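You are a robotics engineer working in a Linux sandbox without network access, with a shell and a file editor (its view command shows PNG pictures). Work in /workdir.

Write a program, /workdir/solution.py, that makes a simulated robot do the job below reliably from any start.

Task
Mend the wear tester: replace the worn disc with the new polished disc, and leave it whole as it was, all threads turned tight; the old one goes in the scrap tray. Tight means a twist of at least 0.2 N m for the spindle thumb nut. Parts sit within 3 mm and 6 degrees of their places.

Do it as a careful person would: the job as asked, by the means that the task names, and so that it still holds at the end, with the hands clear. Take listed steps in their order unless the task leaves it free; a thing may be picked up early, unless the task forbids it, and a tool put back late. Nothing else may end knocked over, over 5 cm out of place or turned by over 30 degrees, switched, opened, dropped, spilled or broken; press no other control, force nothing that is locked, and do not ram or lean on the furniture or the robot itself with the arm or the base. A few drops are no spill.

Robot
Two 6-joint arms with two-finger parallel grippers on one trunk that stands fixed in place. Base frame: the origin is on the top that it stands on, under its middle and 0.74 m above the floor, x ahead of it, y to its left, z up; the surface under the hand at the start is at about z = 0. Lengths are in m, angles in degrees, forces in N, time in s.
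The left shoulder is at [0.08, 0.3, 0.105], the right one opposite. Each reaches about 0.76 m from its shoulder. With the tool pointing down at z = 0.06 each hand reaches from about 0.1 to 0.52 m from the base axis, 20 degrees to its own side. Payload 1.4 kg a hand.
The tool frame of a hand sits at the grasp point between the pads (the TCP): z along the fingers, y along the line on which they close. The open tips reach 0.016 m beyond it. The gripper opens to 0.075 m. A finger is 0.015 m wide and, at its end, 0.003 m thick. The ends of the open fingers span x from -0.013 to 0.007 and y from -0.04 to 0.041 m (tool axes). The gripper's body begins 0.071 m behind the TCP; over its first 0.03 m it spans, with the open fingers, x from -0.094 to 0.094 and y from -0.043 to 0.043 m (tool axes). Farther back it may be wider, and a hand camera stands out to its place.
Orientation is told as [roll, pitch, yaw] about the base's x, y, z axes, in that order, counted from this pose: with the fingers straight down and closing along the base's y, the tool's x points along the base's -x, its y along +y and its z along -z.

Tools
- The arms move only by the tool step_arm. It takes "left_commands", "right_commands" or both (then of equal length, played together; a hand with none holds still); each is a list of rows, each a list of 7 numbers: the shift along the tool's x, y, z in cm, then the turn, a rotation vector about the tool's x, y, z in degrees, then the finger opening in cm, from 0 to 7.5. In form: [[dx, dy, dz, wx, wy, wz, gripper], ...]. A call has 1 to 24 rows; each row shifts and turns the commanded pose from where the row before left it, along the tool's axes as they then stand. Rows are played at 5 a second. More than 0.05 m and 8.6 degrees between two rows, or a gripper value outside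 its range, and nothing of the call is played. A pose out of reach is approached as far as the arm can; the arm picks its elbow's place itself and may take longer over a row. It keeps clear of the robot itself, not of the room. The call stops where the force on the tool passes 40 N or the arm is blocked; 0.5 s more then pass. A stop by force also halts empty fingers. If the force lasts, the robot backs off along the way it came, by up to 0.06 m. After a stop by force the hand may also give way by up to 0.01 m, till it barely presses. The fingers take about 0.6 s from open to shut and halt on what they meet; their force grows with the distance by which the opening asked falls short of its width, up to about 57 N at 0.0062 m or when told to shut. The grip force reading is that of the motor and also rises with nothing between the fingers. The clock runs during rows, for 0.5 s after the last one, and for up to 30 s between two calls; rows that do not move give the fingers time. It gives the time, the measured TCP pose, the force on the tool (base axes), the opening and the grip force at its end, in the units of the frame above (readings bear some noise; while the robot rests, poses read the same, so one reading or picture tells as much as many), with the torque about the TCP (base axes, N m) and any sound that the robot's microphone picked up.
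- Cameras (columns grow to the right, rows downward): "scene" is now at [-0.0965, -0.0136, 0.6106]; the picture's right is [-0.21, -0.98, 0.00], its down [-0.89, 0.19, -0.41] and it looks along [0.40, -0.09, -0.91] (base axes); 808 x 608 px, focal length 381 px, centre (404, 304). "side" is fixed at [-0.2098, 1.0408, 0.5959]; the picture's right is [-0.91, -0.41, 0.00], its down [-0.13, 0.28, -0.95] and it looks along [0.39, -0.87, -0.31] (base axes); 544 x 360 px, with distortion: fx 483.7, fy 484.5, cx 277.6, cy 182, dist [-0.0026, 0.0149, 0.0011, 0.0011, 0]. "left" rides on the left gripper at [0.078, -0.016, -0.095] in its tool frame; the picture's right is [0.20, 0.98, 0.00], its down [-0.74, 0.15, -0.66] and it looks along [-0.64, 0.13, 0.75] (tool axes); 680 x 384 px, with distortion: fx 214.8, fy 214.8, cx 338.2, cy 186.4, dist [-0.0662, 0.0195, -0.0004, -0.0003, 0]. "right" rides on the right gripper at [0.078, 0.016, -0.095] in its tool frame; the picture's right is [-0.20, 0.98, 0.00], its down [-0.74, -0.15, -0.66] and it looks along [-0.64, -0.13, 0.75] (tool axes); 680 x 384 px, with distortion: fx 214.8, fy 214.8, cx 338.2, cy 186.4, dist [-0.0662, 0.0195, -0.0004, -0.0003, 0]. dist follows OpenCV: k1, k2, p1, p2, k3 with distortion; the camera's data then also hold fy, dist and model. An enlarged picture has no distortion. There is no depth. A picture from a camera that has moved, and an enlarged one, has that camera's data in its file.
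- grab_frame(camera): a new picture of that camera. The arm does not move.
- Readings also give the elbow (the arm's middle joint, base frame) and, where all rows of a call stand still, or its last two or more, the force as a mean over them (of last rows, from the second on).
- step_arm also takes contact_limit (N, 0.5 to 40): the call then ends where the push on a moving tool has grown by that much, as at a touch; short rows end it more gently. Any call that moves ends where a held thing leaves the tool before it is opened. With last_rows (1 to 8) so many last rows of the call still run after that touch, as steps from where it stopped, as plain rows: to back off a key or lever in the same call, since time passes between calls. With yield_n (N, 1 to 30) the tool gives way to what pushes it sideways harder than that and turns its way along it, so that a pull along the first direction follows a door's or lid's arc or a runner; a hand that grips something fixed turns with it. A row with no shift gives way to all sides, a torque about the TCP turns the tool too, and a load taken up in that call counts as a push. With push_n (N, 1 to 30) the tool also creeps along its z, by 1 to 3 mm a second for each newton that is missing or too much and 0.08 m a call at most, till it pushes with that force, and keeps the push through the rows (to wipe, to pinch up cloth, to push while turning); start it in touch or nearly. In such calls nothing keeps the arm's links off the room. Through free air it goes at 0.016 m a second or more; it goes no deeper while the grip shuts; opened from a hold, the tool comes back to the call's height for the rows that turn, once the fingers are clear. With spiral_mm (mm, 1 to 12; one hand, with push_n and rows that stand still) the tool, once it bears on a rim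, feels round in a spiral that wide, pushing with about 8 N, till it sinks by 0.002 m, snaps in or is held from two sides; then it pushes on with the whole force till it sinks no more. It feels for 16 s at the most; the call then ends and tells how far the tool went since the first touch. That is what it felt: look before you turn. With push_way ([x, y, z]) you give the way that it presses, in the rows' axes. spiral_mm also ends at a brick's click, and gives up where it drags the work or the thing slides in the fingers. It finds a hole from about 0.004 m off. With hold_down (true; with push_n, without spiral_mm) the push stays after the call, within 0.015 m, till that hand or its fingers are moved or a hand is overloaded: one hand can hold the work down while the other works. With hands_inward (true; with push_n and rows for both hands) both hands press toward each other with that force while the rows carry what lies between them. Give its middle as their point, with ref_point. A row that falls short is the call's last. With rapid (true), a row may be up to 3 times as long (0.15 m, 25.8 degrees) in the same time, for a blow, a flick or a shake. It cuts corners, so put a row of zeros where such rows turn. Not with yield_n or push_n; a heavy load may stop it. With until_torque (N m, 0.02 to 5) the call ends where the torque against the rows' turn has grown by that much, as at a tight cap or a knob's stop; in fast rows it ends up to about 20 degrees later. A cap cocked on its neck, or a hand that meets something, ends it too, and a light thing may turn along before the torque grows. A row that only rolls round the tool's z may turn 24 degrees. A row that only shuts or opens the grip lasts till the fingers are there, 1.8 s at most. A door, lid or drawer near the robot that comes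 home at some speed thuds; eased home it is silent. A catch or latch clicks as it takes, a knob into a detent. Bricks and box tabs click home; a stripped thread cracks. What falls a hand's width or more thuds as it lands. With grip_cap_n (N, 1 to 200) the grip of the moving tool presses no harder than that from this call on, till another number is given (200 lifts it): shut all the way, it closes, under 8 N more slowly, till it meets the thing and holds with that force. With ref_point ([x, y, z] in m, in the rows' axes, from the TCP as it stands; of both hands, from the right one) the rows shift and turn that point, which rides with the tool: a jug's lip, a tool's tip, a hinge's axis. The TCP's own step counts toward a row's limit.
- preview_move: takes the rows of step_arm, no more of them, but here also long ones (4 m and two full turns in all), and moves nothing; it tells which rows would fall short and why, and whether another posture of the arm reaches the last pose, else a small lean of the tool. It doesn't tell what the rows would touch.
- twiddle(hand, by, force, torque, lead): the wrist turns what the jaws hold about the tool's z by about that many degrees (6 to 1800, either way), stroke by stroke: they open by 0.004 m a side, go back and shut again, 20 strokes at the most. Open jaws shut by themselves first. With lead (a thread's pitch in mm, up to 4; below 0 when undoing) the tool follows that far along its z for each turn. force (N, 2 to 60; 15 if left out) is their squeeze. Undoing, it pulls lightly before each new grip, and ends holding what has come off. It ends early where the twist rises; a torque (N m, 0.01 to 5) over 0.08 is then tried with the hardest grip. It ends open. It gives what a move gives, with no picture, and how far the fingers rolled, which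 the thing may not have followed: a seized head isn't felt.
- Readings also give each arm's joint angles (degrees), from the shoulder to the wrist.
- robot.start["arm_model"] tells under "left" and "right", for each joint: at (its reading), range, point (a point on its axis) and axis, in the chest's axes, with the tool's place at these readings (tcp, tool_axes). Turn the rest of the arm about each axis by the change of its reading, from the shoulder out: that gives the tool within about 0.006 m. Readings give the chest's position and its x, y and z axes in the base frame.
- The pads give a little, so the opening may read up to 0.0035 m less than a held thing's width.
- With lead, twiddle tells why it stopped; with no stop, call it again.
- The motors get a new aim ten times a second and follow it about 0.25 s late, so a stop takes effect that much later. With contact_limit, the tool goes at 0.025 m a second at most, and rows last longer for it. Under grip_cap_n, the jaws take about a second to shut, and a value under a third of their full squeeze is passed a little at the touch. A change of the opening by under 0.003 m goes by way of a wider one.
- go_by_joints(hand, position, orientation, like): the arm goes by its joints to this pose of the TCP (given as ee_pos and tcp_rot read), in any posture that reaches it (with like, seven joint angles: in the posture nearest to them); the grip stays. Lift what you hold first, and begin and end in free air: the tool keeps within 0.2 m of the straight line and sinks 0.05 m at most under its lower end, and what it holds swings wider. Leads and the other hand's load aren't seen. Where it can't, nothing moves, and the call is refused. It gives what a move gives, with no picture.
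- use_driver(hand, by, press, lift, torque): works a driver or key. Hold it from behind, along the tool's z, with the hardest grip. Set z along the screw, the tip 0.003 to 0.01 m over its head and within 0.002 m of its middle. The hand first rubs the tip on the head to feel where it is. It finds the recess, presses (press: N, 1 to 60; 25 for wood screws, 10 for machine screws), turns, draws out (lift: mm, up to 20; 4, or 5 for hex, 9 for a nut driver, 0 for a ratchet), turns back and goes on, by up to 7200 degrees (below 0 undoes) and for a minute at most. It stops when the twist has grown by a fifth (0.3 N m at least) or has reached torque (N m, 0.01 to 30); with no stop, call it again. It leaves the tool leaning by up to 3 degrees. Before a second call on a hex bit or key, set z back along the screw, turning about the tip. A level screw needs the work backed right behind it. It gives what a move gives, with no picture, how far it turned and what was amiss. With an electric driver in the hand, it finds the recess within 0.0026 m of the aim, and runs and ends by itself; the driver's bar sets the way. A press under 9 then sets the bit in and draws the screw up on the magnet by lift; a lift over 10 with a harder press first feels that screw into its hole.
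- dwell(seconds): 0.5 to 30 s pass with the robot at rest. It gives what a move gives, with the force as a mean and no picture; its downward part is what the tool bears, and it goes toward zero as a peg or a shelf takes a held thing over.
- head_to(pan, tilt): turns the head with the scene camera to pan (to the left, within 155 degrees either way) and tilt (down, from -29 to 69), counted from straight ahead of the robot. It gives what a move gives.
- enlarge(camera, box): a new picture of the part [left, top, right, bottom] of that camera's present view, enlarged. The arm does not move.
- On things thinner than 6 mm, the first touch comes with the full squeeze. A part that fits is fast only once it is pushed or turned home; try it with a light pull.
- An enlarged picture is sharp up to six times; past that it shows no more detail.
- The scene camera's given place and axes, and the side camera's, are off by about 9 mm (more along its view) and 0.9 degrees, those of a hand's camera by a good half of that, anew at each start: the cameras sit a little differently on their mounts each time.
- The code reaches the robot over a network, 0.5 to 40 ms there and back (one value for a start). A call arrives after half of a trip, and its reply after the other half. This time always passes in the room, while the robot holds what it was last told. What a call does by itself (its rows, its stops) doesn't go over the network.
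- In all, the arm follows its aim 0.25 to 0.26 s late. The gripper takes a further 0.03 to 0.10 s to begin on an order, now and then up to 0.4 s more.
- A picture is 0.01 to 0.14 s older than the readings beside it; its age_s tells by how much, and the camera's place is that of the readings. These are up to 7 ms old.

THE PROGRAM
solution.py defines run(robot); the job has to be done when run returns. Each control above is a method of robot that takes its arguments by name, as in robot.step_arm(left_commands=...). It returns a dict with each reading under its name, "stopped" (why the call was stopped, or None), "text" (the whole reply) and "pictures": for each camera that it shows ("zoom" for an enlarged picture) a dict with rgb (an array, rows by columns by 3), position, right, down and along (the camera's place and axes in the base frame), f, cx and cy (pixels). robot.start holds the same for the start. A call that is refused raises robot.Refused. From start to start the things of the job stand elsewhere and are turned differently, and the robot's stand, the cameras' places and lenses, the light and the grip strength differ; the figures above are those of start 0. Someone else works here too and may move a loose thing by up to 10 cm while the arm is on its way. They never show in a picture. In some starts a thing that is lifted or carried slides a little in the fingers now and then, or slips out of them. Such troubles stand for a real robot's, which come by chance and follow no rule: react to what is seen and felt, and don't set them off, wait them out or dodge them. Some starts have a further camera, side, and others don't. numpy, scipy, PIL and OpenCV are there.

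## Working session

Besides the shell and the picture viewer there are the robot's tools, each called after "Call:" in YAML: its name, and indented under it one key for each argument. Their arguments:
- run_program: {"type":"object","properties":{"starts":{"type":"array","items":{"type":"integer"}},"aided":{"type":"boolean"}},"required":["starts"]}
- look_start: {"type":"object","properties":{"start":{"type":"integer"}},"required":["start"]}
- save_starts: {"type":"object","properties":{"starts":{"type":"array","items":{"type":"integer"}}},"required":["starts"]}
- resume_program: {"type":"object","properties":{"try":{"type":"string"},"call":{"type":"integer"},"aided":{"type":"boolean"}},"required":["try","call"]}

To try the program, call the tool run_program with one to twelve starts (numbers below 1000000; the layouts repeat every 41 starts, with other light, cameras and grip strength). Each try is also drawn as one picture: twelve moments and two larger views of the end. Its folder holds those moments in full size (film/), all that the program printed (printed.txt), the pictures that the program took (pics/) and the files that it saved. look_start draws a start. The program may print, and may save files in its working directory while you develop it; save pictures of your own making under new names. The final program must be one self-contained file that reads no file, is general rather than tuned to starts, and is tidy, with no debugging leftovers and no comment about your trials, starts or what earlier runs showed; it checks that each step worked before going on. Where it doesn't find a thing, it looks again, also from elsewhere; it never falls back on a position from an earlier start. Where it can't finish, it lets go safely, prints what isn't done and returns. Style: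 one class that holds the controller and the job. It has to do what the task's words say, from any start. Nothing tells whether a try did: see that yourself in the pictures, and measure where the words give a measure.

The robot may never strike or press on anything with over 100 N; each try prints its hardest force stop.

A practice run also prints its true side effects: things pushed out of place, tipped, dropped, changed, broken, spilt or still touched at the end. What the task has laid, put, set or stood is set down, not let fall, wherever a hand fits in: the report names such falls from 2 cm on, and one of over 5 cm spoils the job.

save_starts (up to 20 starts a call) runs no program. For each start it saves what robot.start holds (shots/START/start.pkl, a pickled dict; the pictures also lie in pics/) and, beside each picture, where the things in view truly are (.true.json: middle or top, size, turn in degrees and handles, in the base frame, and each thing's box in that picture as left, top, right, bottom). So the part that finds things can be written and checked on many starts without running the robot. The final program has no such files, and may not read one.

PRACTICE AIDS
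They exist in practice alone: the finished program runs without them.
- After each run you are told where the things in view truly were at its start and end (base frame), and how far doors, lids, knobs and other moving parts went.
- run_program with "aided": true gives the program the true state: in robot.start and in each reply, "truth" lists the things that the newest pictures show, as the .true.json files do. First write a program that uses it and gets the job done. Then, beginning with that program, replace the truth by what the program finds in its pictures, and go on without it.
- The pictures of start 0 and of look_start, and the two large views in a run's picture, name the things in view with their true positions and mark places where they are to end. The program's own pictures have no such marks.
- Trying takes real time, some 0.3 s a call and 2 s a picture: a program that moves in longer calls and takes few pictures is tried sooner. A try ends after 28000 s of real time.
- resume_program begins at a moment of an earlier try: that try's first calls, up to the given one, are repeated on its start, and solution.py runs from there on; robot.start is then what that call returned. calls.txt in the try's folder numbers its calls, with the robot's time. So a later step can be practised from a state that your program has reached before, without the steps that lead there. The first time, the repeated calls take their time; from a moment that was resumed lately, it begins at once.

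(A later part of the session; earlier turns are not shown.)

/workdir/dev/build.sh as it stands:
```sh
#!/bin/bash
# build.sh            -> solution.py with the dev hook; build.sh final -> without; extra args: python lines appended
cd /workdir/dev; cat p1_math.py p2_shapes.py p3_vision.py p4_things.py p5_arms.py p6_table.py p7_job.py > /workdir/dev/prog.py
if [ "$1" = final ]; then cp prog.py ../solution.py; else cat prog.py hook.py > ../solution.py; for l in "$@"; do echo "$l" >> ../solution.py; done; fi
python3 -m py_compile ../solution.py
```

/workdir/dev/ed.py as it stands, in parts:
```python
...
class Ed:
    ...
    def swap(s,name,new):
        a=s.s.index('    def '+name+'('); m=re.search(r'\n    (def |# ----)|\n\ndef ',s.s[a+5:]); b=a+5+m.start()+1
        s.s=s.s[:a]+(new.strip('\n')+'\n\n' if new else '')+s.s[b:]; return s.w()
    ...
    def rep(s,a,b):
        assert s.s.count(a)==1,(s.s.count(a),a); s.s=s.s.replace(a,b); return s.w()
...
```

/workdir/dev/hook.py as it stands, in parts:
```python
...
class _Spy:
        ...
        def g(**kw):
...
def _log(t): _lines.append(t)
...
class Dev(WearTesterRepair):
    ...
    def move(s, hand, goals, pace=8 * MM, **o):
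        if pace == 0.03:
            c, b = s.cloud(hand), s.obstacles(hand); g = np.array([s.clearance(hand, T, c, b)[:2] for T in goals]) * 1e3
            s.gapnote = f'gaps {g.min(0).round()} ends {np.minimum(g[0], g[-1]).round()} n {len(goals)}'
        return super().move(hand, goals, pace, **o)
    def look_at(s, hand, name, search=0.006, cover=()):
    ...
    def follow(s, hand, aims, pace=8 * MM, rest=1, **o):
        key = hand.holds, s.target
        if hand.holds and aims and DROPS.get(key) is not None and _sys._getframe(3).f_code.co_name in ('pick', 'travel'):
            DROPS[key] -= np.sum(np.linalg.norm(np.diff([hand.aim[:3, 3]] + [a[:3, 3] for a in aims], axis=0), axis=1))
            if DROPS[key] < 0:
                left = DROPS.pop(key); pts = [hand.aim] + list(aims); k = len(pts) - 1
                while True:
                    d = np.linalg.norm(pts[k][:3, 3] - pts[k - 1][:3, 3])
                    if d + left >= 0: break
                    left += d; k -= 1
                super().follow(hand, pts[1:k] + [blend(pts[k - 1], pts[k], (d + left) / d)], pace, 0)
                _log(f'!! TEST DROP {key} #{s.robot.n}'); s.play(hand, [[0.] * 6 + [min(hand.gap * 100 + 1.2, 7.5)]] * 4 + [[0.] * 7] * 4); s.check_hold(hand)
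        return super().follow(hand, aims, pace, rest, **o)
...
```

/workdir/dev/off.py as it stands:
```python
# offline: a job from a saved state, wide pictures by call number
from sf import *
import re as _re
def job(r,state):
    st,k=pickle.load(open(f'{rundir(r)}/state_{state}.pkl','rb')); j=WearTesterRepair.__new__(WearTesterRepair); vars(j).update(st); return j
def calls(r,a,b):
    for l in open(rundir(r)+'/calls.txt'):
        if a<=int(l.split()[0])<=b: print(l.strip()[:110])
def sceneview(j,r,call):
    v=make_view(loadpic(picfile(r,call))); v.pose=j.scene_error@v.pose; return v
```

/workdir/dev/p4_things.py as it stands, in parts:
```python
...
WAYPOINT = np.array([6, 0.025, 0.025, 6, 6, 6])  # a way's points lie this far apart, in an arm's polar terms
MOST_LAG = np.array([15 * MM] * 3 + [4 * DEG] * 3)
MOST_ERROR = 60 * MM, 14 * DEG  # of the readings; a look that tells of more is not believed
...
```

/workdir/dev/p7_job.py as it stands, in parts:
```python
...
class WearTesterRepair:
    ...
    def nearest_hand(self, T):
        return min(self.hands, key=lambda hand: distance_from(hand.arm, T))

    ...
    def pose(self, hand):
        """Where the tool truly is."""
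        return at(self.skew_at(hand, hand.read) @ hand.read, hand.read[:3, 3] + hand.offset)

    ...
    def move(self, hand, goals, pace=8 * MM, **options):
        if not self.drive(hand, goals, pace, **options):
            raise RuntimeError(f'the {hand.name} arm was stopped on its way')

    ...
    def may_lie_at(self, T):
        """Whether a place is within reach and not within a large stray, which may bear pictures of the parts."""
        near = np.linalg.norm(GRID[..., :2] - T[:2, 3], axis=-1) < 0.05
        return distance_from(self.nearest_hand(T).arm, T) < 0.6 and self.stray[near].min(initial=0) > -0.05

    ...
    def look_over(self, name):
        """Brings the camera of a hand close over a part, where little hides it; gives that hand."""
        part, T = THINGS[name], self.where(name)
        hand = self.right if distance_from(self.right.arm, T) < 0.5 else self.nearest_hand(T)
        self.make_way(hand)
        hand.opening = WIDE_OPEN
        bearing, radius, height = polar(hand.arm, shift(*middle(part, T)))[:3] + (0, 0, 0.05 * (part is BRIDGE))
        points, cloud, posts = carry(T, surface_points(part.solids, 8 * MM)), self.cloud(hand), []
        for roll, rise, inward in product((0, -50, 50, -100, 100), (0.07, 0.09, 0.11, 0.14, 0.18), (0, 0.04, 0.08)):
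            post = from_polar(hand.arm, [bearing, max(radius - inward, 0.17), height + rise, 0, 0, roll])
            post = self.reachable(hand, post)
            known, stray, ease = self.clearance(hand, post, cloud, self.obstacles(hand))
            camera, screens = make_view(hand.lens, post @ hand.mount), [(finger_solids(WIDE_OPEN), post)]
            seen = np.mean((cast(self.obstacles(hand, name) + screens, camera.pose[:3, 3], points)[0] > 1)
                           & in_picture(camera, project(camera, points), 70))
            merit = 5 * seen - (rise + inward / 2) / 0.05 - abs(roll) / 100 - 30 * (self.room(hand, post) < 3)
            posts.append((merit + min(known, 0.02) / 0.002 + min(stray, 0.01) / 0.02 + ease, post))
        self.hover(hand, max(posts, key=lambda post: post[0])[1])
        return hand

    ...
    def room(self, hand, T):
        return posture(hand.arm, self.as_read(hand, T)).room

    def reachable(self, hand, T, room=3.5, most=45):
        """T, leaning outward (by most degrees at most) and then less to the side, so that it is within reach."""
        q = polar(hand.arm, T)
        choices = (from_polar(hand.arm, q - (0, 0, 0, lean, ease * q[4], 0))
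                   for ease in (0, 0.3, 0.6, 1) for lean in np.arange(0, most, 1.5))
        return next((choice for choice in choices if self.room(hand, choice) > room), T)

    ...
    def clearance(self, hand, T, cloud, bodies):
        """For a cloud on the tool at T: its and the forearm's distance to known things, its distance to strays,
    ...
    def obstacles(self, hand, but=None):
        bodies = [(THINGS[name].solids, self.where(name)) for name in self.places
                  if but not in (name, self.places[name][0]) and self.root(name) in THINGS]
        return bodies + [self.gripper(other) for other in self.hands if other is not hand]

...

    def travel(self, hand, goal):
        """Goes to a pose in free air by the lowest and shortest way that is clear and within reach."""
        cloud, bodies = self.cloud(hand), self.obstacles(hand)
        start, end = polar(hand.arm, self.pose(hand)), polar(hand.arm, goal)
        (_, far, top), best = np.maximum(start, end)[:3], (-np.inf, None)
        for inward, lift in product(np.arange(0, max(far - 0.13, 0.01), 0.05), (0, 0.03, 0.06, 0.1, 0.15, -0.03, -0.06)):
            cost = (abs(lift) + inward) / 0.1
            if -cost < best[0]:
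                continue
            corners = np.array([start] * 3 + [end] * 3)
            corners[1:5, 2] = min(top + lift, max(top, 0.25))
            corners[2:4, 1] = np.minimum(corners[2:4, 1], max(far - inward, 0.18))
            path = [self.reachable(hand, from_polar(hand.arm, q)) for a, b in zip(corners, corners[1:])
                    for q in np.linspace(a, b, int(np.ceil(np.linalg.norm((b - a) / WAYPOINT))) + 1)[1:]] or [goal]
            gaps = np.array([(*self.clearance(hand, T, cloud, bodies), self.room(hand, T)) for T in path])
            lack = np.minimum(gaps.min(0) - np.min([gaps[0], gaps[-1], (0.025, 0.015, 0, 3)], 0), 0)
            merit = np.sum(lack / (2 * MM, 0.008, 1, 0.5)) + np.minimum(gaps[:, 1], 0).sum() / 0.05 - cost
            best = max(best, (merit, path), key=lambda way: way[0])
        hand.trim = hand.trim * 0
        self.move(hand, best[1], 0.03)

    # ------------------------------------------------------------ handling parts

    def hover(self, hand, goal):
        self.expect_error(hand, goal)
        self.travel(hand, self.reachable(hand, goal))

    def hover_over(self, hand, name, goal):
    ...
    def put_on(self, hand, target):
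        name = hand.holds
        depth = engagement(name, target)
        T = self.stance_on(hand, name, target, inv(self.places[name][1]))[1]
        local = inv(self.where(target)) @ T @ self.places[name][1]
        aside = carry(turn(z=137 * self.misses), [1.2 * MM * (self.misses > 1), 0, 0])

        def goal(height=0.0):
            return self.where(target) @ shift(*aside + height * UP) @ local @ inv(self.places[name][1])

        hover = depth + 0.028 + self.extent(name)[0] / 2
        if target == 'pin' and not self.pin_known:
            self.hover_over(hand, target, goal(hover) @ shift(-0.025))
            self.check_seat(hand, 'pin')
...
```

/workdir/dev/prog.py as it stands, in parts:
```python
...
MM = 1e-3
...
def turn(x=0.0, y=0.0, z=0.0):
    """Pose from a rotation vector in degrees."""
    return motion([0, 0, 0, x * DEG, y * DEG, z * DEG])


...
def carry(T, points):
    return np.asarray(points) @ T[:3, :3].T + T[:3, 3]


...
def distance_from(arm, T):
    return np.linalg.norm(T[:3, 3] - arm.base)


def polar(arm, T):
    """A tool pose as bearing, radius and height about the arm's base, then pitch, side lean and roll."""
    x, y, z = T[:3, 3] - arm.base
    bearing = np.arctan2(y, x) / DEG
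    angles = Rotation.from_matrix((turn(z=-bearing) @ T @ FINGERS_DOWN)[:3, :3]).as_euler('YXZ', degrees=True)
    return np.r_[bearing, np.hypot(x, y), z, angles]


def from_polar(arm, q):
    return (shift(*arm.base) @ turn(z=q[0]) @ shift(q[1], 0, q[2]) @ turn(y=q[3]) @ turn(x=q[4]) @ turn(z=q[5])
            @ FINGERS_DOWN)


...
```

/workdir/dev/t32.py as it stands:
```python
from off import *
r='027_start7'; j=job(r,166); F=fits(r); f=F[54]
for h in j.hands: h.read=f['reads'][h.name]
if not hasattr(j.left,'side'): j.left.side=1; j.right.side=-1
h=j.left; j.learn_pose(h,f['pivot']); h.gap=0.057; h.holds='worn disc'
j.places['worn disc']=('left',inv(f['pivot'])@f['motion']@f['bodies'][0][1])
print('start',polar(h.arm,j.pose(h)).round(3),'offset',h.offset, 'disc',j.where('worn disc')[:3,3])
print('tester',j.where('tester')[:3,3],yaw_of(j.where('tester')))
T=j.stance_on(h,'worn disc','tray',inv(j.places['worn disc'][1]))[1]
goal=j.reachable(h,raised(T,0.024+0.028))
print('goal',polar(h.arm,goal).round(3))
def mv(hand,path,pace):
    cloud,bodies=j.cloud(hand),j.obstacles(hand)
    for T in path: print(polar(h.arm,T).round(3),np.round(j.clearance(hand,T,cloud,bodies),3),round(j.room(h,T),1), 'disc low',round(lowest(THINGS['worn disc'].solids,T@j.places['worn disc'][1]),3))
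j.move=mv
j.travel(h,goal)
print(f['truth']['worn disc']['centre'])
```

```bash
cd /workdir/dev; grep -h "travel" ../runs/028_*/log.txt | sed 's/\[/ /g; s/\]/ /g' | awk '{for(i=1;i<=NF;i++) if($i=="gaps") g=$(i+1)+0; if(g<14) print}' | cut -c1-130 | head -40
cat > e_10.py <<'E'
from ed import Ed
e=Ed('p7_job.py')
e.swap('travel','''
    def travel(self, hand, goal):
        """Goes to a pose in free air by the lowest and shortest way that is clear and within reach."""
        cloud, bodies = self.cloud(hand), self.obstacles(hand)

        def margins(poses):
            return np.array([(*self.clearance(hand, T, cloud, bodies), self.room(hand, T)) for T in poses])

        wanted = np.minimum(margins([self.pose(hand), goal]).min(0), (0.025, 0.015, 0, 3))
        start, end = polar(hand.arm, self.pose(hand)), polar(hand.arm, goal)
        (_, far, top), best = np.maximum(start, end)[:3], (-np.inf, None)
        for inward, lift in product(np.arange(0, max(far - 0.13, 0.01), 0.05), LIFTS):
            cost = (abs(lift) + inward) / 0.1
            if -cost < best[0]:
                continue
            corners = np.array([start] * 3 + [end] * 3)
            corners[1:5, 2] = min(top + lift, max(top, 0.25))
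            corners[2:4, 1] = np.minimum(corners[2:4, 1], max(far - inward, 0.18))
            path = [self.reachable(hand, from_polar(hand.arm, q)) for a, b in zip(corners, corners[1:])
                    for q in np.linspace(a, b, int(np.ceil(np.linalg.norm((b - a) / WAYPOINT))) + 1)[1:]] or [goal]
            gaps = margins(path)
            cost += np.sum(np.maximum(wanted - gaps.min(0), 0) / (2 * MM, 8 * MM, 1, 0.5))
            cost += np.sum(np.maximum((0.02, 0) - gaps[:, :2], 0) / (0.015, 0.05))
            best = max(best, (-cost, path), key=lambda way: way[0])
        hand.trim = np.zeros(6)
        self.move(hand, best[1], 0.03)
''')
e.rep("""        return distance_from(self.nearest_hand(T).arm, T) < 0.6 and""","""        return T[0, 3] > -0.12 and distance_from(self.nearest_hand(T).arm, T) < 0.6 and""")
e.rep("""hand = self.right if distance_from(self.right.arm, T) < 0.5 else self.nearest_hand(T)""","""hand = self.right if np.all(polar(self.right.arm, T)[:2] < (75, 0.5)) else self.nearest_hand(T)""")
e.rep("""        aside = carry(turn(z=137 * self.misses), [1.2 * MM * (self.misses > 1), 0, 0])""",
"""        play = 9 * MM * (self.misses > 0) if target == 'tray' else 1.2 * MM * (self.misses > 1)
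        aside = turn(z=137 * self.misses)[:3, 0] * play""")
e=Ed('p4_things.py')
e.rep("MOST_LAG =","LIFTS = 0.0, 0.03, 0.06, 0.1, 0.15, -0.03, -0.06  # of a way over the higher of its ends\nMOST_LAG =")
e=Ed('hook.py')
e.rep("_sys._getframe(3).f_code.co_name in ('pick', 'travel')","_sys._getframe(4).f_code.co_name in ('pick', 'travel')")
e.rep("ends {np.minimum(g[0], g[-1]).round()}","from {np.round(np.array(s.clearance(hand, s.pose(hand), c, b)[:2]) * 1e3)} to {g[-1].round()}")
e.rep("        return super().move(hand, goals, pace, **o)","            _log('  way ' + s.gapnote) if g[:, 0].min() < 15 else 0\n        return super().move(hand, goals, pace, **o)")
E
python3 e_10.py; ./build.sh; sed -i "s/r='027_start7'; j=job(r,166)/r='028_start7'; j=job(r,167)/; s/^goal=.*/goal=raised(T,0.024+0.028); j.expect_error(h,goal); goal=j.reachable(h,goal)/" t32.py; python3 t32.py; grep -n "_getframe" hook.py | cut -c1-170
```

```text
  #21 travel right   80 200 210 -20   0   0  cpu 0.5 gaps    8. -22.  ends    8. -22.  n 14
  #242 travel right   80 200 210 -20   0   0  cpu 0.5 gaps    8. -12.  ends   8. -8.  n 15
  #253 travel right   55 363 158 -11   0   0  cpu 1.7 gaps  -58.  -8.  ends  -53.  -8.  n 16
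  #298 travel right   80 200 210 -20   0   0  cpu 0.4 gaps    8. -12.  ends   8. -8.  n 14
  #309 travel right   55 363 158 -11   0   0  cpu 1.4 gaps  -59. -12.  ends  -56.  -8.  n 15
  #354 travel right   80 200 210 -20   0   0  cpu 0.4 gaps    8. -12.  ends   8. -8.  n 14
  #365 travel right   55 363 158 -11   0   0  cpu 0.6 gaps  -56. -12.  ends  -55. -12.  n 15
  #410 travel right   80 200 210 -20   0   0  cpu 0.5 gaps    8. -12.  ends   8. -8.  n 14
  #422 travel right  -80 200 210 -20   0   0  cpu 1.1 gaps    4. -24.  ends    4. -20.  n 28
  #242 travel right   60 204  56   0   0  20  cpu 0.0 gaps  13. 20.  ends  13. 20.  n 11
start [-61.488   0.373   0.115  -6.782  -6.413 -37.374] offset [ 0.00156544 -0.03741446  0.00331904] disc [ 0.23649678 -0.0308705   0.09738483]
tester [ 0.23761232 -0.03067749  0.        ] -149.3808663206145
goal [-18.039   0.329   0.074  -7.884  -4.449 -35.387]
[-61.488   0.373   0.135  -6.782  -6.413 -37.374] [ 0.033  0.154 -0.   ] 10.7 disc low 0.117
[-61.488   0.373   0.155  -6.782  -6.413 -37.374] [ 0.039  0.154 -0.   ] 5.9 disc low 0.137
[-61.488   0.373   0.175  -9.782  -6.413 -37.374] [ 0.048  0.146 -0.   ] 4.9 disc low 0.157
[-56.057   0.367   0.175  -9.92   -6.167 -37.126] [ 0.048  0.15  -0.   ] 5.3 disc low 0.157
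[-50.626   0.362   0.175  -8.558  -5.922 -36.877] [ 0.048  0.156 -0.   ] 3.7 disc low 0.157
[-45.195   0.356   0.175  -8.695  -5.676 -36.629] [ 0.049  0.136 -0.   ] 4.1 disc low 0.157
[-39.764   0.351   0.175  -8.833  -5.431 -36.381] [ 0.049  0.136 -0.   ] 4.4 disc low 0.157
[-34.333   0.345   0.175  -8.971  -5.185 -36.132] [ 0.067  0.15  -0.   ] 4.7 disc low 0.157
[-28.902   0.34    0.175  -9.108  -4.94  -35.884] [ 0.095  0.159 -0.   ] 5.0 disc low 0.157
[-23.47    0.335   0.175  -9.246  -4.694 -35.636] [ 0.113  0.138 -0.   ] 5.3 disc low 0.157
[-18.039   0.329   0.175  -7.884  -4.449 -35.387] [ 0.13   0.124 -0.   ] 3.8 disc low 0.158
[-18.039   0.329   0.155  -7.884  -4.449 -35.387] [ 0.11   0.124 -0.   ] 8.7 disc low 0.137
[-18.039   0.329   0.134  -7.884  -4.449 -35.387] [ 0.09   0.124 -0.   ] 13.4 disc low 0.117
[-18.039   0.329   0.114  -7.884  -4.449 -35.387] [ 0.069  0.124 -0.   ] 18.0 disc low 0.097
[-18.039   0.329   0.094  -7.884  -4.449 -35.387] [ 0.049  0.124 -0.   ] 22.6 disc low 0.077
[-18.039   0.329   0.074  -7.884  -4.449 -35.387] [ 0.037  0.124 -0.   ] 27.1 disc low 0.056
[0.236, -0.005, 0.103]
42:        f = super().fit(view, bodies, others, pivot, sigma, search, spacing, restarts); who = _sys._getframe(1).f_code.co_name.replace('within', 'look_at')
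73:        if _sys._getframe(1).f_code.co_name == 'transfer':
93:        if hand.holds and aims and DROPS.get(key) is not None and _sys._getframe(4).f_code.co_name in ('pick', 'travel'):
```

```bash
cd /workdir/dev; cp prog.py /tmp/prog_new.py; python3 - <<'E'
s=open('/workdir/runs/028_start7/solution.py').read().split('# ================================================================ DEV HOOK')[0]; open('prog.py','w').write(s)
E
python3 t32.py | sed -n 4,9p; ./build.sh "PLAN={12:{3:100,'stop':5},3:{8:60},8:{1:200},5:{8:200},7:{5:100,'stop':6},2:{1:120},9:{8:120},10:{2:100,'stop':4},13:{0:100,'stop':2},17:{4:60,'stop':6},20:{4:160,'stop':6},21:{9:80}}"
```

```text
[-61.488   0.348   0.115  -6.782  -6.413 -37.374] [ 0.015  0.131 -0.   ] 17.0 disc low 0.097
[-61.488   0.323   0.115  -6.782  -6.413 -37.374] [ 0.019  0.111 -0.   ] 18.0 disc low 0.097
[-56.057   0.323   0.115  -6.92   -6.167 -37.126] [ 0.021  0.116 -0.   ] 18.0 disc low 0.097
[-50.626   0.323   0.115  -7.058  -5.922 -36.877] [ 0.015  0.126 -0.   ] 18.1 disc low 0.097
[-45.195   0.323   0.115  -7.195  -5.676 -36.629] [ 0.023  0.136 -0.   ] 18.1 disc low 0.097
[-39.764   0.323   0.115  -7.333  -5.431 -36.381] [ 0.045  0.144 -0.   ] 18.1 disc low 0.097
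```

Call:
run_program:
  starts: [12,3,8,5,7,2,9,10,13,17,20,21]
  aided: true

```text
start 12: the program ran to its end; ended at 387 s after 235 calls; force stops 0; side effects: none; picture: runs/029_start12/film.png
truly, at the start (base frame, m): wear tester base middle [0.262, -0.04, 0.055], turned -97.0 degrees; polished disc middle [0.232, -0.324, 0.02], turned -116.0 degrees; clamp washer middle [0.268, -0.03, 0.07], turned -97.0 degrees; pin bridge middle [0.267, -0.038, 0.105], turned -97.0 degrees; wear pin middle [0.265, -0.053, 0.117], turned -97.0 degrees; pin weight middle [0.265, -0.053, 0.148], turned -97.0 degrees; spindle thumb nut middle [0.268, -0.03, 0.081], turned -97.0 degrees; worn disc middle [0.268, -0.03, 0.062], turned -97.0 degrees; scrap tray floor top [0.129, 0.166, 0.004], turned -88.0 degrees; disc stand middle [0.232, -0.324, 0.012], turned -116.0 degrees; leaflet middle [0.456, -0.402, 0.133], turned -89.0 degrees; scrap tray middle [0.129, 0.166, 0.014], turned -88.0 degrees
truly, at the end (base frame, m): wear tester base middle [0.262, -0.04, 0.055], turned -97.0 degrees; polished disc middle [0.232, -0.324, 0.02], turned -116.0 degrees; clamp washer middle [0.264, -0.472, 0.004], turned -144.0 degrees; pin bridge middle [0.133, -0.525, 0.012], turned 140.0 degrees; wear pin middle [0.119, -0.515, 0.051], turned 140.0 degrees; pin weight middle [-0.05, -0.537, 0.012], turned 100.0 degrees; spindle thumb nut middle [0.23, -0.209, 0.008], turned -139.0 degrees; worn disc middle [0.132, 0.157, 0.008], turned -118.0 degrees; scrap tray floor top [0.129, 0.166, 0.004], turned -88.0 degrees; scrap tray middle [0.129, 0.166, 0.014], turned -88.0 degrees
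Setback: the washer slipped out of the fingers
Setback: the right arm was stopped on its way
Setback: the right arm was stopped on its way
Setback: the right arm was stopped on its way
calls 235 t 386.3 cpu 65

start 3: the program ran to its end; ended at 636 s after 410 calls; force stops 0; side effects: none; picture: runs/029_start3/film.png
truly, at the start (base frame, m): wear tester base middle [0.342, -0.115, 0.055], turned -88.0 degrees; polished disc middle [0.528, -0.203, 0.02], turned -61.0 degrees; clamp washer middle [0.347, -0.105, 0.07], turned -88.0 degrees; pin bridge middle [0.347, -0.113, 0.105], turned -88.0 degrees; wear pin middle [0.348, -0.128, 0.117], turned -88.0 degrees; pin weight middle [0.348, -0.128, 0.148], turned -88.0 degrees; spindle thumb nut middle [0.347, -0.105, 0.081], turned -88.0 degrees; worn disc middle [0.347, -0.105, 0.062], turned -88.0 degrees; scrap tray floor top [0.27, 0.113, 0.004], turned -50.0 degrees; disc stand middle [0.528, -0.203, 0.012], turned -61.0 degrees; scrap tray middle [0.27, 0.113, 0.014], turned -50.0 degrees; leaflet middle [0.597, -0.02, 0.133], turned -44.0 degrees
truly, at the end (base frame, m): wear tester base middle [0.342, -0.115, 0.055], turned -88.0 degrees; polished disc middle [0.347, -0.104, 0.062], turned 22.0 degrees; clamp washer middle [0.347, -0.104, 0.07], turned -88.0 degrees; pin bridge middle [0.347, -0.113, 0.105], turned -88.0 degrees; wear pin middle [0.348, -0.128, 0.117], turned -83.0 degrees; pin weight middle [0.348, -0.129, 0.148], turned -93.0 degrees; spindle thumb nut middle [0.347, -0.105, 0.081], turned 76.0 degrees; worn disc middle [0.274, 0.116, 0.008], turned -51.0 degrees; scrap tray floor top [0.27, 0.113, 0.004], turned -50.0 degrees; scrap tray middle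 [0.27, 0.113, 0.014], turned -50.0 degrees
Setback: the bridge slipped out of the fingers
calls 410 t 636.2 cpu 77

start 8: the program ran to its end; ended at 741 s after 358 calls; force stops 0; side effects: none; picture: runs/029_start8/film.png
truly, at the start (base frame, m): wear tester base middle [0.326, -0.107, 0.055], turned -114.0 degrees; polished disc middle [0.271, -0.33, 0.02], turned -120.0 degrees; clamp washer middle [0.334, -0.1, 0.07], turned -114.0 degrees; pin bridge middle [0.331, -0.107, 0.105], turned -114.0 degrees; wear pin middle [0.325, -0.121, 0.117], turned -114.0 degrees; pin weight middle [0.325, -0.121, 0.148], turned -114.0 degrees; spindle thumb nut middle [0.334, -0.1, 0.081], turned -114.0 degrees; worn disc middle [0.334, -0.1, 0.062], turned -114.0 degrees; scrap tray floor top [0.291, 0.121, 0.004], turned -96.0 degrees; leaflet middle [0.56, -0.327, 0.133], turned -86.0 degrees; disc stand middle [0.271, -0.33, 0.012], turned -120.0 degrees; scrap tray middle [0.291, 0.121, 0.014], turned -96.0 degrees
truly, at the end (base frame, m): wear tester base middle [0.326, -0.107, 0.055], turned -114.0 degrees; polished disc middle [0.271, -0.33, 0.02], turned -120.0 degrees; clamp washer middle [0.334, -0.1, 0.07], turned -114.0 degrees; pin bridge middle [0.306, -0.611, 0.014], turned -175.0 degrees; wear pin middle [0.293, -0.63, 0.013], turned -6.0 degrees; pin weight middle [0.384, -0.402, 0.012], turned -165.0 degrees; spindle thumb nut middle [0.334, -0.1, 0.081], turned -114.0 degrees; worn disc middle [0.334, -0.1, 0.062], turned -114.0 degrees; scrap tray floor top [0.291, 0.121, 0.004], turned -96.0 degrees; disc stand middle [0.271, -0.33, 0.012], turned -120.0 degrees; scrap tray middle [0.291, 0.121, 0.014], turned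 -96.0 degrees; yellow exposure panel middle [0.236, -0.893, 0.068], turned -90.0 degrees; purple exposure panel middle [0.308, -0.893, 0.068], turned -90.0 degrees; leaflet middle [0.621, -0.335, 0.133], turned -84.0 degrees
Setback: the bridge slipped out of the fingers
Setback: the bridge is not where it was
Setback: the bridge cannot be taken in the right way
Setback: the right arm was stopped on its way
Setback: the right arm was stopped on its way
Setback: the bridge is out of reach
Setback: the bridge is out of reach
Setback: the bridge is out of reach
Not done (too many setbacks): bridge to table; nut to table; washer to table; worn disc to tray; new disc to tester; washer to tester; nut to tester; bridge to tester; weight to pin
Setback: row 1 steps farther than a row can; nothing moved
Setback: the right arm was stopped on its way
Setback: the right arm was stopped on its way
Setback: the right arm was stopped on its way
Setback: the right arm was stopped on its way
calls 357 t 741.4 cpu 205

start 5: the program ran to its end; ended at 697 s after 413 calls; force stops 0; side effects: none; picture: runs/029_start5/film.png
truly, at the start (base frame, m): wear tester base middle [0.244, -0.066, 0.055], turned -122.0 degrees; polished disc middle [0.224, -0.291, 0.02], turned -76.0 degrees; clamp washer middle [0.253, -0.061, 0.07], turned -122.0 degrees; pin bridge middle [0.249, -0.067, 0.105], turned -122.0 degrees; wear pin middle [0.241, -0.08, 0.117], turned -122.0 degrees; pin weight middle [0.241, -0.08, 0.148], turned -122.0 degrees; spindle thumb nut middle [0.253, -0.061, 0.081], turned -122.0 degrees; worn disc middle [0.253, -0.061, 0.062], turned -122.0 degrees; scrap tray floor top [0.369, 0.264, 0.004], turned -57.0 degrees; leaflet middle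 [0.499, -0.257, 0.133], turned -84.0 degrees; scrap tray middle [0.369, 0.264, 0.014], turned -57.0 degrees; disc stand middle [0.224, -0.291, 0.012], turned -76.0 degrees
truly, at the end (base frame, m): wear tester base middle [0.244, -0.066, 0.055], turned -122.0 degrees; polished disc middle [0.253, -0.06, 0.062], turned 29.0 degrees; clamp washer middle [0.253, -0.06, 0.07], turned -141.0 degrees; pin bridge middle [0.249, -0.067, 0.105], turned -122.0 degrees; wear pin middle [0.242, -0.08, 0.117], turned -129.0 degrees; pin weight middle [0.242, -0.081, 0.148], turned -111.0 degrees; spindle thumb nut middle [0.253, -0.061, 0.081], turned 44.0 degrees; worn disc middle [0.37, 0.263, 0.008], turned -55.0 degrees; scrap tray floor top [0.369, 0.262, 0.004], turned -57.0 degrees; disc stand middle [0.223, -0.291, 0.012], turned -76.0 degrees; scrap tray middle [0.369, 0.262, 0.014], turned -57.0 degrees; yellow exposure panel middle [0.236, -0.793, 0.068], turned -90.0 degrees; purple exposure panel middle [0.308, -0.793, 0.068], turned -90.0 degrees; leaflet middle [0.499, -0.257, 0.133], turned -84.0 degrees; green exposure panel middle [0.236, -0.855, 0.068], turned -90.0 degrees; red exposure panel middle [0.308, -0.855, 0.068], turned -90.0 degrees
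Setback: the bridge slipped out of the fingers
calls 413 t 696.5 cpu 88

start 7: the program ran to its end; ended at 595 s after 362 calls; force stops 0; side effects: none; picture: runs/029_start7/film.png
truly, at the start (base frame, m): wear tester base middle [0.224, -0.007, 0.055], turned -149.0 degrees; polished disc middle [0.227, -0.289, 0.02], turned -113.0 degrees; clamp washer middle [0.235, -0.006, 0.07], turned -149.0 degrees; pin bridge middle [0.229, -0.01, 0.105], turned -149.0 degrees; wear pin middle [0.216, -0.018, 0.117], turned -149.0 degrees; pin weight middle [0.216, -0.018, 0.148], turned -149.0 degrees; spindle thumb nut middle [0.235, -0.006, 0.081], turned -149.0 degrees; worn disc middle [0.235, -0.006, 0.062], turned -149.0 degrees; scrap tray floor top [0.369, 0.221, 0.004], turned -103.0 degrees; scrap tray middle [0.369, 0.221, 0.014], turned -103.0 degrees; leaflet middle [0.54, -0.273, 0.133], turned -102.0 degrees; disc stand middle [0.227, -0.289, 0.012], turned -113.0 degrees
truly, at the end (base frame, m): wear tester base middle [0.224, -0.007, 0.055], turned -149.0 degrees; polished disc middle [0.161, -0.313, 0.007], turned -28.0 degrees; clamp washer middle [0.179, -0.537, 0.004], turned 96.0 degrees; pin bridge middle [0.081, -0.574, 0.012], turned 96.0 degrees; wear pin middle [0.08, -0.562, 0.051], turned 96.0 degrees; pin weight middle [0.336, -0.211, 0.012], turned 154.0 degrees; spindle thumb nut middle [0.242, -0.18, 0.008], turned -104.0 degrees; worn disc middle [0.372, 0.221, 0.008], turned -103.0 degrees; scrap tray floor top [0.369, 0.221, 0.004], turned -103.0 degrees; disc stand middle [0.244, -0.285, 0.012], turned -114.0 degrees; yellow exposure panel middle [0.236, -0.793, 0.068], turned -90.0 degrees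; scrap tray middle [0.369, 0.221, 0.014], turned -103.0 degrees; purple exposure panel middle [0.308, -0.793, 0.068], turned -90.0 degrees; leaflet middle [0.54, -0.273, 0.133], turned -102.0 degrees; green exposure panel middle [0.236, -0.855, 0.068], turned -90.0 degrees; red exposure panel middle [0.308, -0.855, 0.068], turned -90.0 degrees
Setback: the new disc slipped out of the fingers
Setback: the new disc is not where it was
Setback: the new disc is not where it was
Setback: the new disc is not where it was
Setback: the new disc is not where it was
Setback: the new disc is not where it was
Setback: the new disc is not where it was
Setback: the new disc is not where it was
Not done (too many setbacks): new disc to tester; washer to tester; nut to tester; bridge to tester; weight to pin
calls 362 t 595.1 cpu 152

start 2: the program ran to its end; ended at 639 s after 410 calls; force stops 0; side effects: none; picture: runs/029_start2/film.png
truly, at the start (base frame, m): wear tester base middle [0.328, -0.147, 0.055], turned -89.0 degrees; polished disc middle [0.311, -0.35, 0.02], turned -109.0 degrees; clamp washer middle [0.333, -0.137, 0.07], turned -89.0 degrees; pin bridge middle [0.333, -0.145, 0.105], turned -89.0 degrees; wear pin middle [0.334, -0.16, 0.117], turned -89.0 degrees; pin weight middle [0.334, -0.16, 0.148], turned -89.0 degrees; spindle thumb nut middle [0.333, -0.137, 0.081], turned -89.0 degrees; worn disc middle [0.333, -0.137, 0.062], turned -89.0 degrees; scrap tray floor top [0.358, 0.163, 0.004], turned -58.0 degrees; leaflet middle [0.524, -0.385, 0.133], turned -86.0 degrees; disc stand middle [0.311, -0.35, 0.012], turned -109.0 degrees; scrap tray middle [0.358, 0.163, 0.014], turned -58.0 degrees
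truly, at the end (base frame, m): wear tester base middle [0.328, -0.147, 0.055], turned -89.0 degrees; polished disc middle [0.333, -0.137, 0.062], turned -19.0 degrees; clamp washer middle [0.333, -0.136, 0.07], turned -88.0 degrees; pin bridge middle [0.333, -0.145, 0.105], turned -89.0 degrees; wear pin middle [0.333, -0.161, 0.117], turned -86.0 degrees; pin weight middle [0.333, -0.161, 0.148], turned -80.0 degrees; spindle thumb nut middle [0.333, -0.137, 0.081], turned 75.0 degrees; worn disc middle [0.363, 0.159, 0.008], turned -44.0 degrees; scrap tray floor top [0.358, 0.163, 0.004], turned -58.0 degrees; disc stand middle [0.309, -0.351, 0.012], turned -109.0 degrees; leaflet middle [0.524, -0.385, 0.133], turned -86.0 degrees; scrap tray middle [0.358, 0.163, 0.014], turned -58.0 degrees
Setback: the bridge slipped out of the fingers
calls 410 t 639.3 cpu 85

start 9: the program ran to its end; ended at 675 s after 407 calls; force stops 0; side effects: none; picture: runs/029_start9/film.png
truly, at the start (base frame, m): wear tester base middle [0.264, -0.103, 0.055], turned -43.0 degrees; polished disc middle [0.338, -0.317, 0.02], turned -95.0 degrees; clamp washer middle [0.26, -0.093, 0.07], turned -43.0 degrees; pin bridge middle [0.266, -0.098, 0.105], turned -43.0 degrees; wear pin middle [0.277, -0.109, 0.117], turned -43.0 degrees; pin weight middle [0.277, -0.109, 0.148], turned -43.0 degrees; spindle thumb nut middle [0.26, -0.093, 0.081], turned -43.0 degrees; worn disc middle [0.26, -0.093, 0.062], turned -43.0 degrees; scrap tray floor top [0.336, 0.168, 0.004], turned -88.0 degrees; disc stand middle [0.338, -0.317, 0.012], turned -95.0 degrees; scrap tray middle [0.336, 0.168, 0.014], turned -88.0 degrees; leaflet middle [0.525, -0.438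, 0.133], turned -85.0 degrees
truly, at the end (base frame, m): wear tester base middle [0.264, -0.103, 0.055], turned -43.0 degrees; polished disc middle [0.261, -0.093, 0.062], turned -104.0 degrees; clamp washer middle [0.26, -0.093, 0.07], turned -56.0 degrees; pin bridge middle [0.266, -0.098, 0.105], turned -43.0 degrees; wear pin middle [0.277, -0.108, 0.117], turned -55.0 degrees; pin weight middle [0.278, -0.107, 0.148], turned -74.0 degrees; spindle thumb nut middle [0.26, -0.093, 0.081], turned -65.0 degrees; worn disc middle [0.337, 0.166, 0.008], turned -31.0 degrees; scrap tray floor top [0.336, 0.168, 0.004], turned -88.0 degrees; disc stand middle [0.336, -0.317, 0.012], turned -95.0 degrees; leaflet middle [0.525, -0.438, 0.133], turned -85.0 degrees; scrap tray middle [0.336, 0.168, 0.014], turned -88.0 degrees
Setback: the bridge slipped out of the fingers
calls 407 t 675.3 cpu 83

start 10: the program ran to its end; ended at 292 s after 188 calls; force stops 0; side effects: none; picture: runs/029_start10/film.png
truly, at the start (base frame, m): wear tester base middle [0.339, -0.107, 0.055], turned -71.0 degrees; polished disc middle [0.333, -0.346, 0.02], turned -57.0 degrees; clamp washer middle [0.341, -0.096, 0.07], turned -71.0 degrees; pin bridge middle [0.343, -0.103, 0.105], turned -71.0 degrees; wear pin middle [0.348, -0.117, 0.117], turned -71.0 degrees; pin weight middle [0.348, -0.117, 0.148], turned -71.0 degrees; spindle thumb nut middle [0.341, -0.096, 0.081], turned -71.0 degrees; worn disc middle [0.341, -0.096, 0.062], turned -71.0 degrees; scrap tray floor top [0.389, 0.166, 0.004], turned -100.0 degrees; disc stand middle [0.333, -0.346, 0.012], turned -57.0 degrees; scrap tray middle [0.389, 0.166, 0.014], turned -100.0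 degrees; leaflet middle [0.565, -0.39, 0.133], turned -95.0 degrees
truly, at the end (base frame, m): wear tester base middle [0.339, -0.107, 0.055], turned -71.0 degrees; polished disc middle [0.333, -0.346, 0.02], turned -57.0 degrees; clamp washer middle [0.274, -0.262, 0.004], turned -71.0 degrees; pin bridge middle [0.132, -0.561, 0.012], turned 134.0 degrees; wear pin middle [0.122, -0.55, 0.051], turned 134.0 degrees; pin weight middle [0.191, -0.107, 0.012], turned -15.0 degrees; spindle thumb nut middle [0.233, -0.199, 0.008], turned 46.0 degrees; worn disc middle [0.341, -0.096, 0.062], turned -71.0 degrees; scrap tray floor top [0.389, 0.166, 0.004], turned -100.0 degrees; disc stand middle [0.333, -0.346, 0.012], turned -57.0 degrees; leaflet middle [0.565, -0.39, 0.133], turned -95.0 degrees; scrap tray middle [0.389, 0.166, 0.014], turned -100.0 degrees
Setback: the nut slipped out of the fingers
calls 188 t 291.9 cpu 39

start 13: the program ran to its end; ended at 231 s after 111 calls; force stops 0; side effects: none; picture: runs/029_start13/film.png
truly, at the start (base frame, m): wear tester base middle [0.249, -0.167, 0.055], turned -136.0 degrees; polished disc middle [0.183, -0.37, 0.02], turned -85.0 degrees; clamp washer middle [0.26, -0.163, 0.07], turned -136.0 degrees; pin bridge middle [0.254, -0.169, 0.105], turned -136.0 degrees; wear pin middle [0.243, -0.179, 0.117], turned -136.0 degrees; pin weight middle [0.243, -0.179, 0.148], turned -136.0 degrees; spindle thumb nut middle [0.26, -0.163, 0.081], turned -136.0 degrees; worn disc middle [0.26, -0.163, 0.062], turned -136.0 degrees; scrap tray floor top [0.24, 0.149, 0.004], turned -62.0 degrees; leaflet middle [0.503, -0.42, 0.133], turned -90.0 degrees; scrap tray middle [0.24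, 0.149, 0.014], turned -62.0 degrees; disc stand middle [0.183, -0.37, 0.012], turned -85.0 degrees
truly, at the end (base frame, m): wear tester base middle [0.249, -0.167, 0.055], turned -136.0 degrees; polished disc middle [0.183, -0.37, 0.02], turned -85.0 degrees; clamp washer middle [0.26, -0.163, 0.07], turned -136.0 degrees; pin bridge middle [0.012, -0.555, 0.012], turned 80.0 degrees; wear pin middle [0.014, -0.54, 0.051], turned 80.0 degrees; pin weight middle [0.127, -0.556, 0.012], turned -144.0 degrees; spindle thumb nut middle [0.26, -0.163, 0.081], turned -136.0 degrees; worn disc middle [0.26, -0.163, 0.062], turned -136.0 degrees; scrap tray floor top [0.24, 0.149, 0.004], turned -62.0 degrees; disc stand middle [0.183, -0.37, 0.012], turned -85.0 degrees; scrap tray middle [0.24, 0.149, 0.014], turned -62.0 degrees; yellow exposure panel middle [0.186, -0.893, 0.068], turned -90.0 degrees; purple exposure panel middle [0.258, -0.893, 0.068], turned -90.0 degrees; green exposure panel middle [0.186, -0.955, 0.068], turned -90.0 degrees
Setback: the weight slipped out of the fingers
calls 111 t 230.6 cpu 103

start 17: the program ran to its end; ended at 421 s after 254 calls; force stops 0; side effects: none; picture: runs/029_start17/film.png
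truly, at the start (base frame, m): wear tester base middle [0.217, -0.116, 0.055], turned -108.0 degrees; polished disc middle [0.222, -0.308, 0.02], turned -81.0 degrees; clamp washer middle [0.225, -0.108, 0.07], turned -108.0 degrees; pin bridge middle [0.222, -0.116, 0.105], turned -108.0 degrees; wear pin middle [0.217, -0.13, 0.117], turned -108.0 degrees; pin weight middle [0.217, -0.13, 0.148], turned -108.0 degrees; spindle thumb nut middle [0.225, -0.108, 0.081], turned -108.0 degrees; worn disc middle [0.225, -0.108, 0.062], turned -108.0 degrees; scrap tray floor top [0.394, 0.11, 0.004], turned -86.0 degrees; leaflet middle [0.542, -0.432, 0.133], turned -80.0 degrees; disc stand middle [0.222, -0.308, 0.012], turned -81.0 degrees; scrap tray middle [0.394, 0.11, 0.014], turned -86.0 degrees
truly, at the end (base frame, m): wear tester base middle [0.217, -0.116, 0.055], turned -108.0 degrees; polished disc middle [0.224, -0.109, 0.062], turned -79.0 degrees; clamp washer middle [0.231, -0.616, 0.004], turned 113.0 degrees; pin bridge middle [0.032, -0.54, 0.012], turned 79.0 degrees; wear pin middle [0.036, -0.526, 0.051], turned 79.0 degrees; pin weight middle [0.146, -0.55, 0.012], turned 115.0 degrees; spindle thumb nut middle [0.332, -0.379, 0.008], turned -96.0 degrees; worn disc middle [0.398, 0.107, 0.008], turned -82.0 degrees; scrap tray floor top [0.394, 0.11, 0.004], turned -86.0 degrees; disc stand middle [0.221, -0.308, 0.012], turned -81.0 degrees; scrap tray middle [0.394, 0.11, 0.014], turned -86.0 degrees
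Setback: the worn disc slipped out of the fingers
calls 254 t 420.7 cpu 51

start 20: the program ran to its end; ended at 403 s after 243 calls; force stops 0; side effects: none; picture: runs/029_start20/film.png
truly, at the start (base frame, m): wear tester base middle [0.197, 0.0, 0.055], turned -68.0 degrees; polished disc middle [0.306, -0.283, 0.02], turned -96.0 degrees; clamp washer middle [0.198, 0.012, 0.07], turned -68.0 degrees; pin bridge middle [0.201, 0.004, 0.105], turned -68.0 degrees; wear pin middle [0.207, -0.01, 0.117], turned -68.0 degrees; pin weight middle [0.207, -0.01, 0.148], turned -68.0 degrees; spindle thumb nut middle [0.198, 0.012, 0.081], turned -68.0 degrees; worn disc middle [0.198, 0.012, 0.062], turned -68.0 degrees; scrap tray floor top [0.347, 0.264, 0.004], turned -72.0 degrees; scrap tray middle [0.347, 0.264, 0.014], turned -72.0 degrees; disc stand middle [0.306, -0.283, 0.012], turned -96.0 degrees; leaflet middle [0.562, -0.335, 0.133], turned -94.0 degrees
truly, at the end (base frame, m): wear tester base middle [0.197, 0.0, 0.055], turned -68.0 degrees; polished disc middle [0.198, 0.011, 0.062], turned -7.0 degrees; clamp washer middle [0.333, -0.403, 0.004], turned -139.0 degrees; pin bridge middle [0.127, -0.547, 0.012], turned 135.0 degrees; wear pin middle [0.118, -0.535, 0.051], turned 135.0 degrees; pin weight middle [0.364, -0.167, 0.012], turned -105.0 degrees; spindle thumb nut middle [0.226, -0.195, 0.008], turned -65.0 degrees; worn disc middle [0.341, 0.262, 0.008], turned -176.0 degrees; scrap tray floor top [0.347, 0.264, 0.004], turned -72.0 degrees; scrap tray middle [0.347, 0.264, 0.014], turned -72.0 degrees; disc stand middle [0.304, -0.283, 0.012], turned -96.0 degrees
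Setback: the worn disc slipped out of the fingers
calls 243 t 402.9 cpu 45

start 21: the program ran to its end; ended at 672 s after 423 calls; force stops 0; side effects: none; picture: runs/029_start21/film.png
truly, at the start (base frame, m): wear tester base middle [0.302, -0.131, 0.055], turned -104.0 degrees; polished disc middle [0.358, -0.39, 0.02], turned -64.0 degrees; clamp washer middle [0.309, -0.123, 0.07], turned -104.0 degrees; pin bridge middle [0.307, -0.131, 0.105], turned -104.0 degrees; wear pin middle [0.304, -0.145, 0.117], turned -104.0 degrees; pin weight middle [0.304, -0.145, 0.148], turned -104.0 degrees; spindle thumb nut middle [0.309, -0.123, 0.081], turned -104.0 degrees; worn disc middle [0.309, -0.123, 0.062], turned -104.0 degrees; scrap tray floor top [0.349, 0.124, 0.004], turned -117.0 degrees; disc stand middle [0.358, -0.39, 0.012], turned -64.0 degrees; leaflet middle [0.568, -0.275, 0.133], turned -88.0 degrees; scrap tray middle [0.349, 0.124, 0.014], turned -117.0 degrees
truly, at the end (base frame, m): wear tester base middle [0.302, -0.131, 0.055], turned -104.0 degrees; polished disc middle [0.309, -0.123, 0.062], turned 6.0 degrees; clamp washer middle [0.31, -0.123, 0.07], turned -65.0 degrees; pin bridge middle [0.308, -0.13, 0.105], turned -104.0 degrees; wear pin middle [0.304, -0.144, 0.117], turned -104.0 degrees; pin weight middle [0.304, -0.143, 0.148], turned -55.0 degrees; spindle thumb nut middle [0.309, -0.123, 0.081], turned 125.0 degrees; worn disc middle [0.35, 0.125, 0.008], turned -115.0 degrees; scrap tray floor top [0.35, 0.124, 0.004], turned -117.0 degrees; disc stand middle [0.357, -0.389, 0.012], turned -64.0 degrees; scrap tray middle [0.35, 0.124, 0.014], turned -117.0 degrees; leaflet middle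 [0.568, -0.275, 0.133], turned -88.0 degrees
Setback: the nut is not where it was
Setback: the weight slipped out of the fingers
calls 423 t 671.5 cpu 62
```

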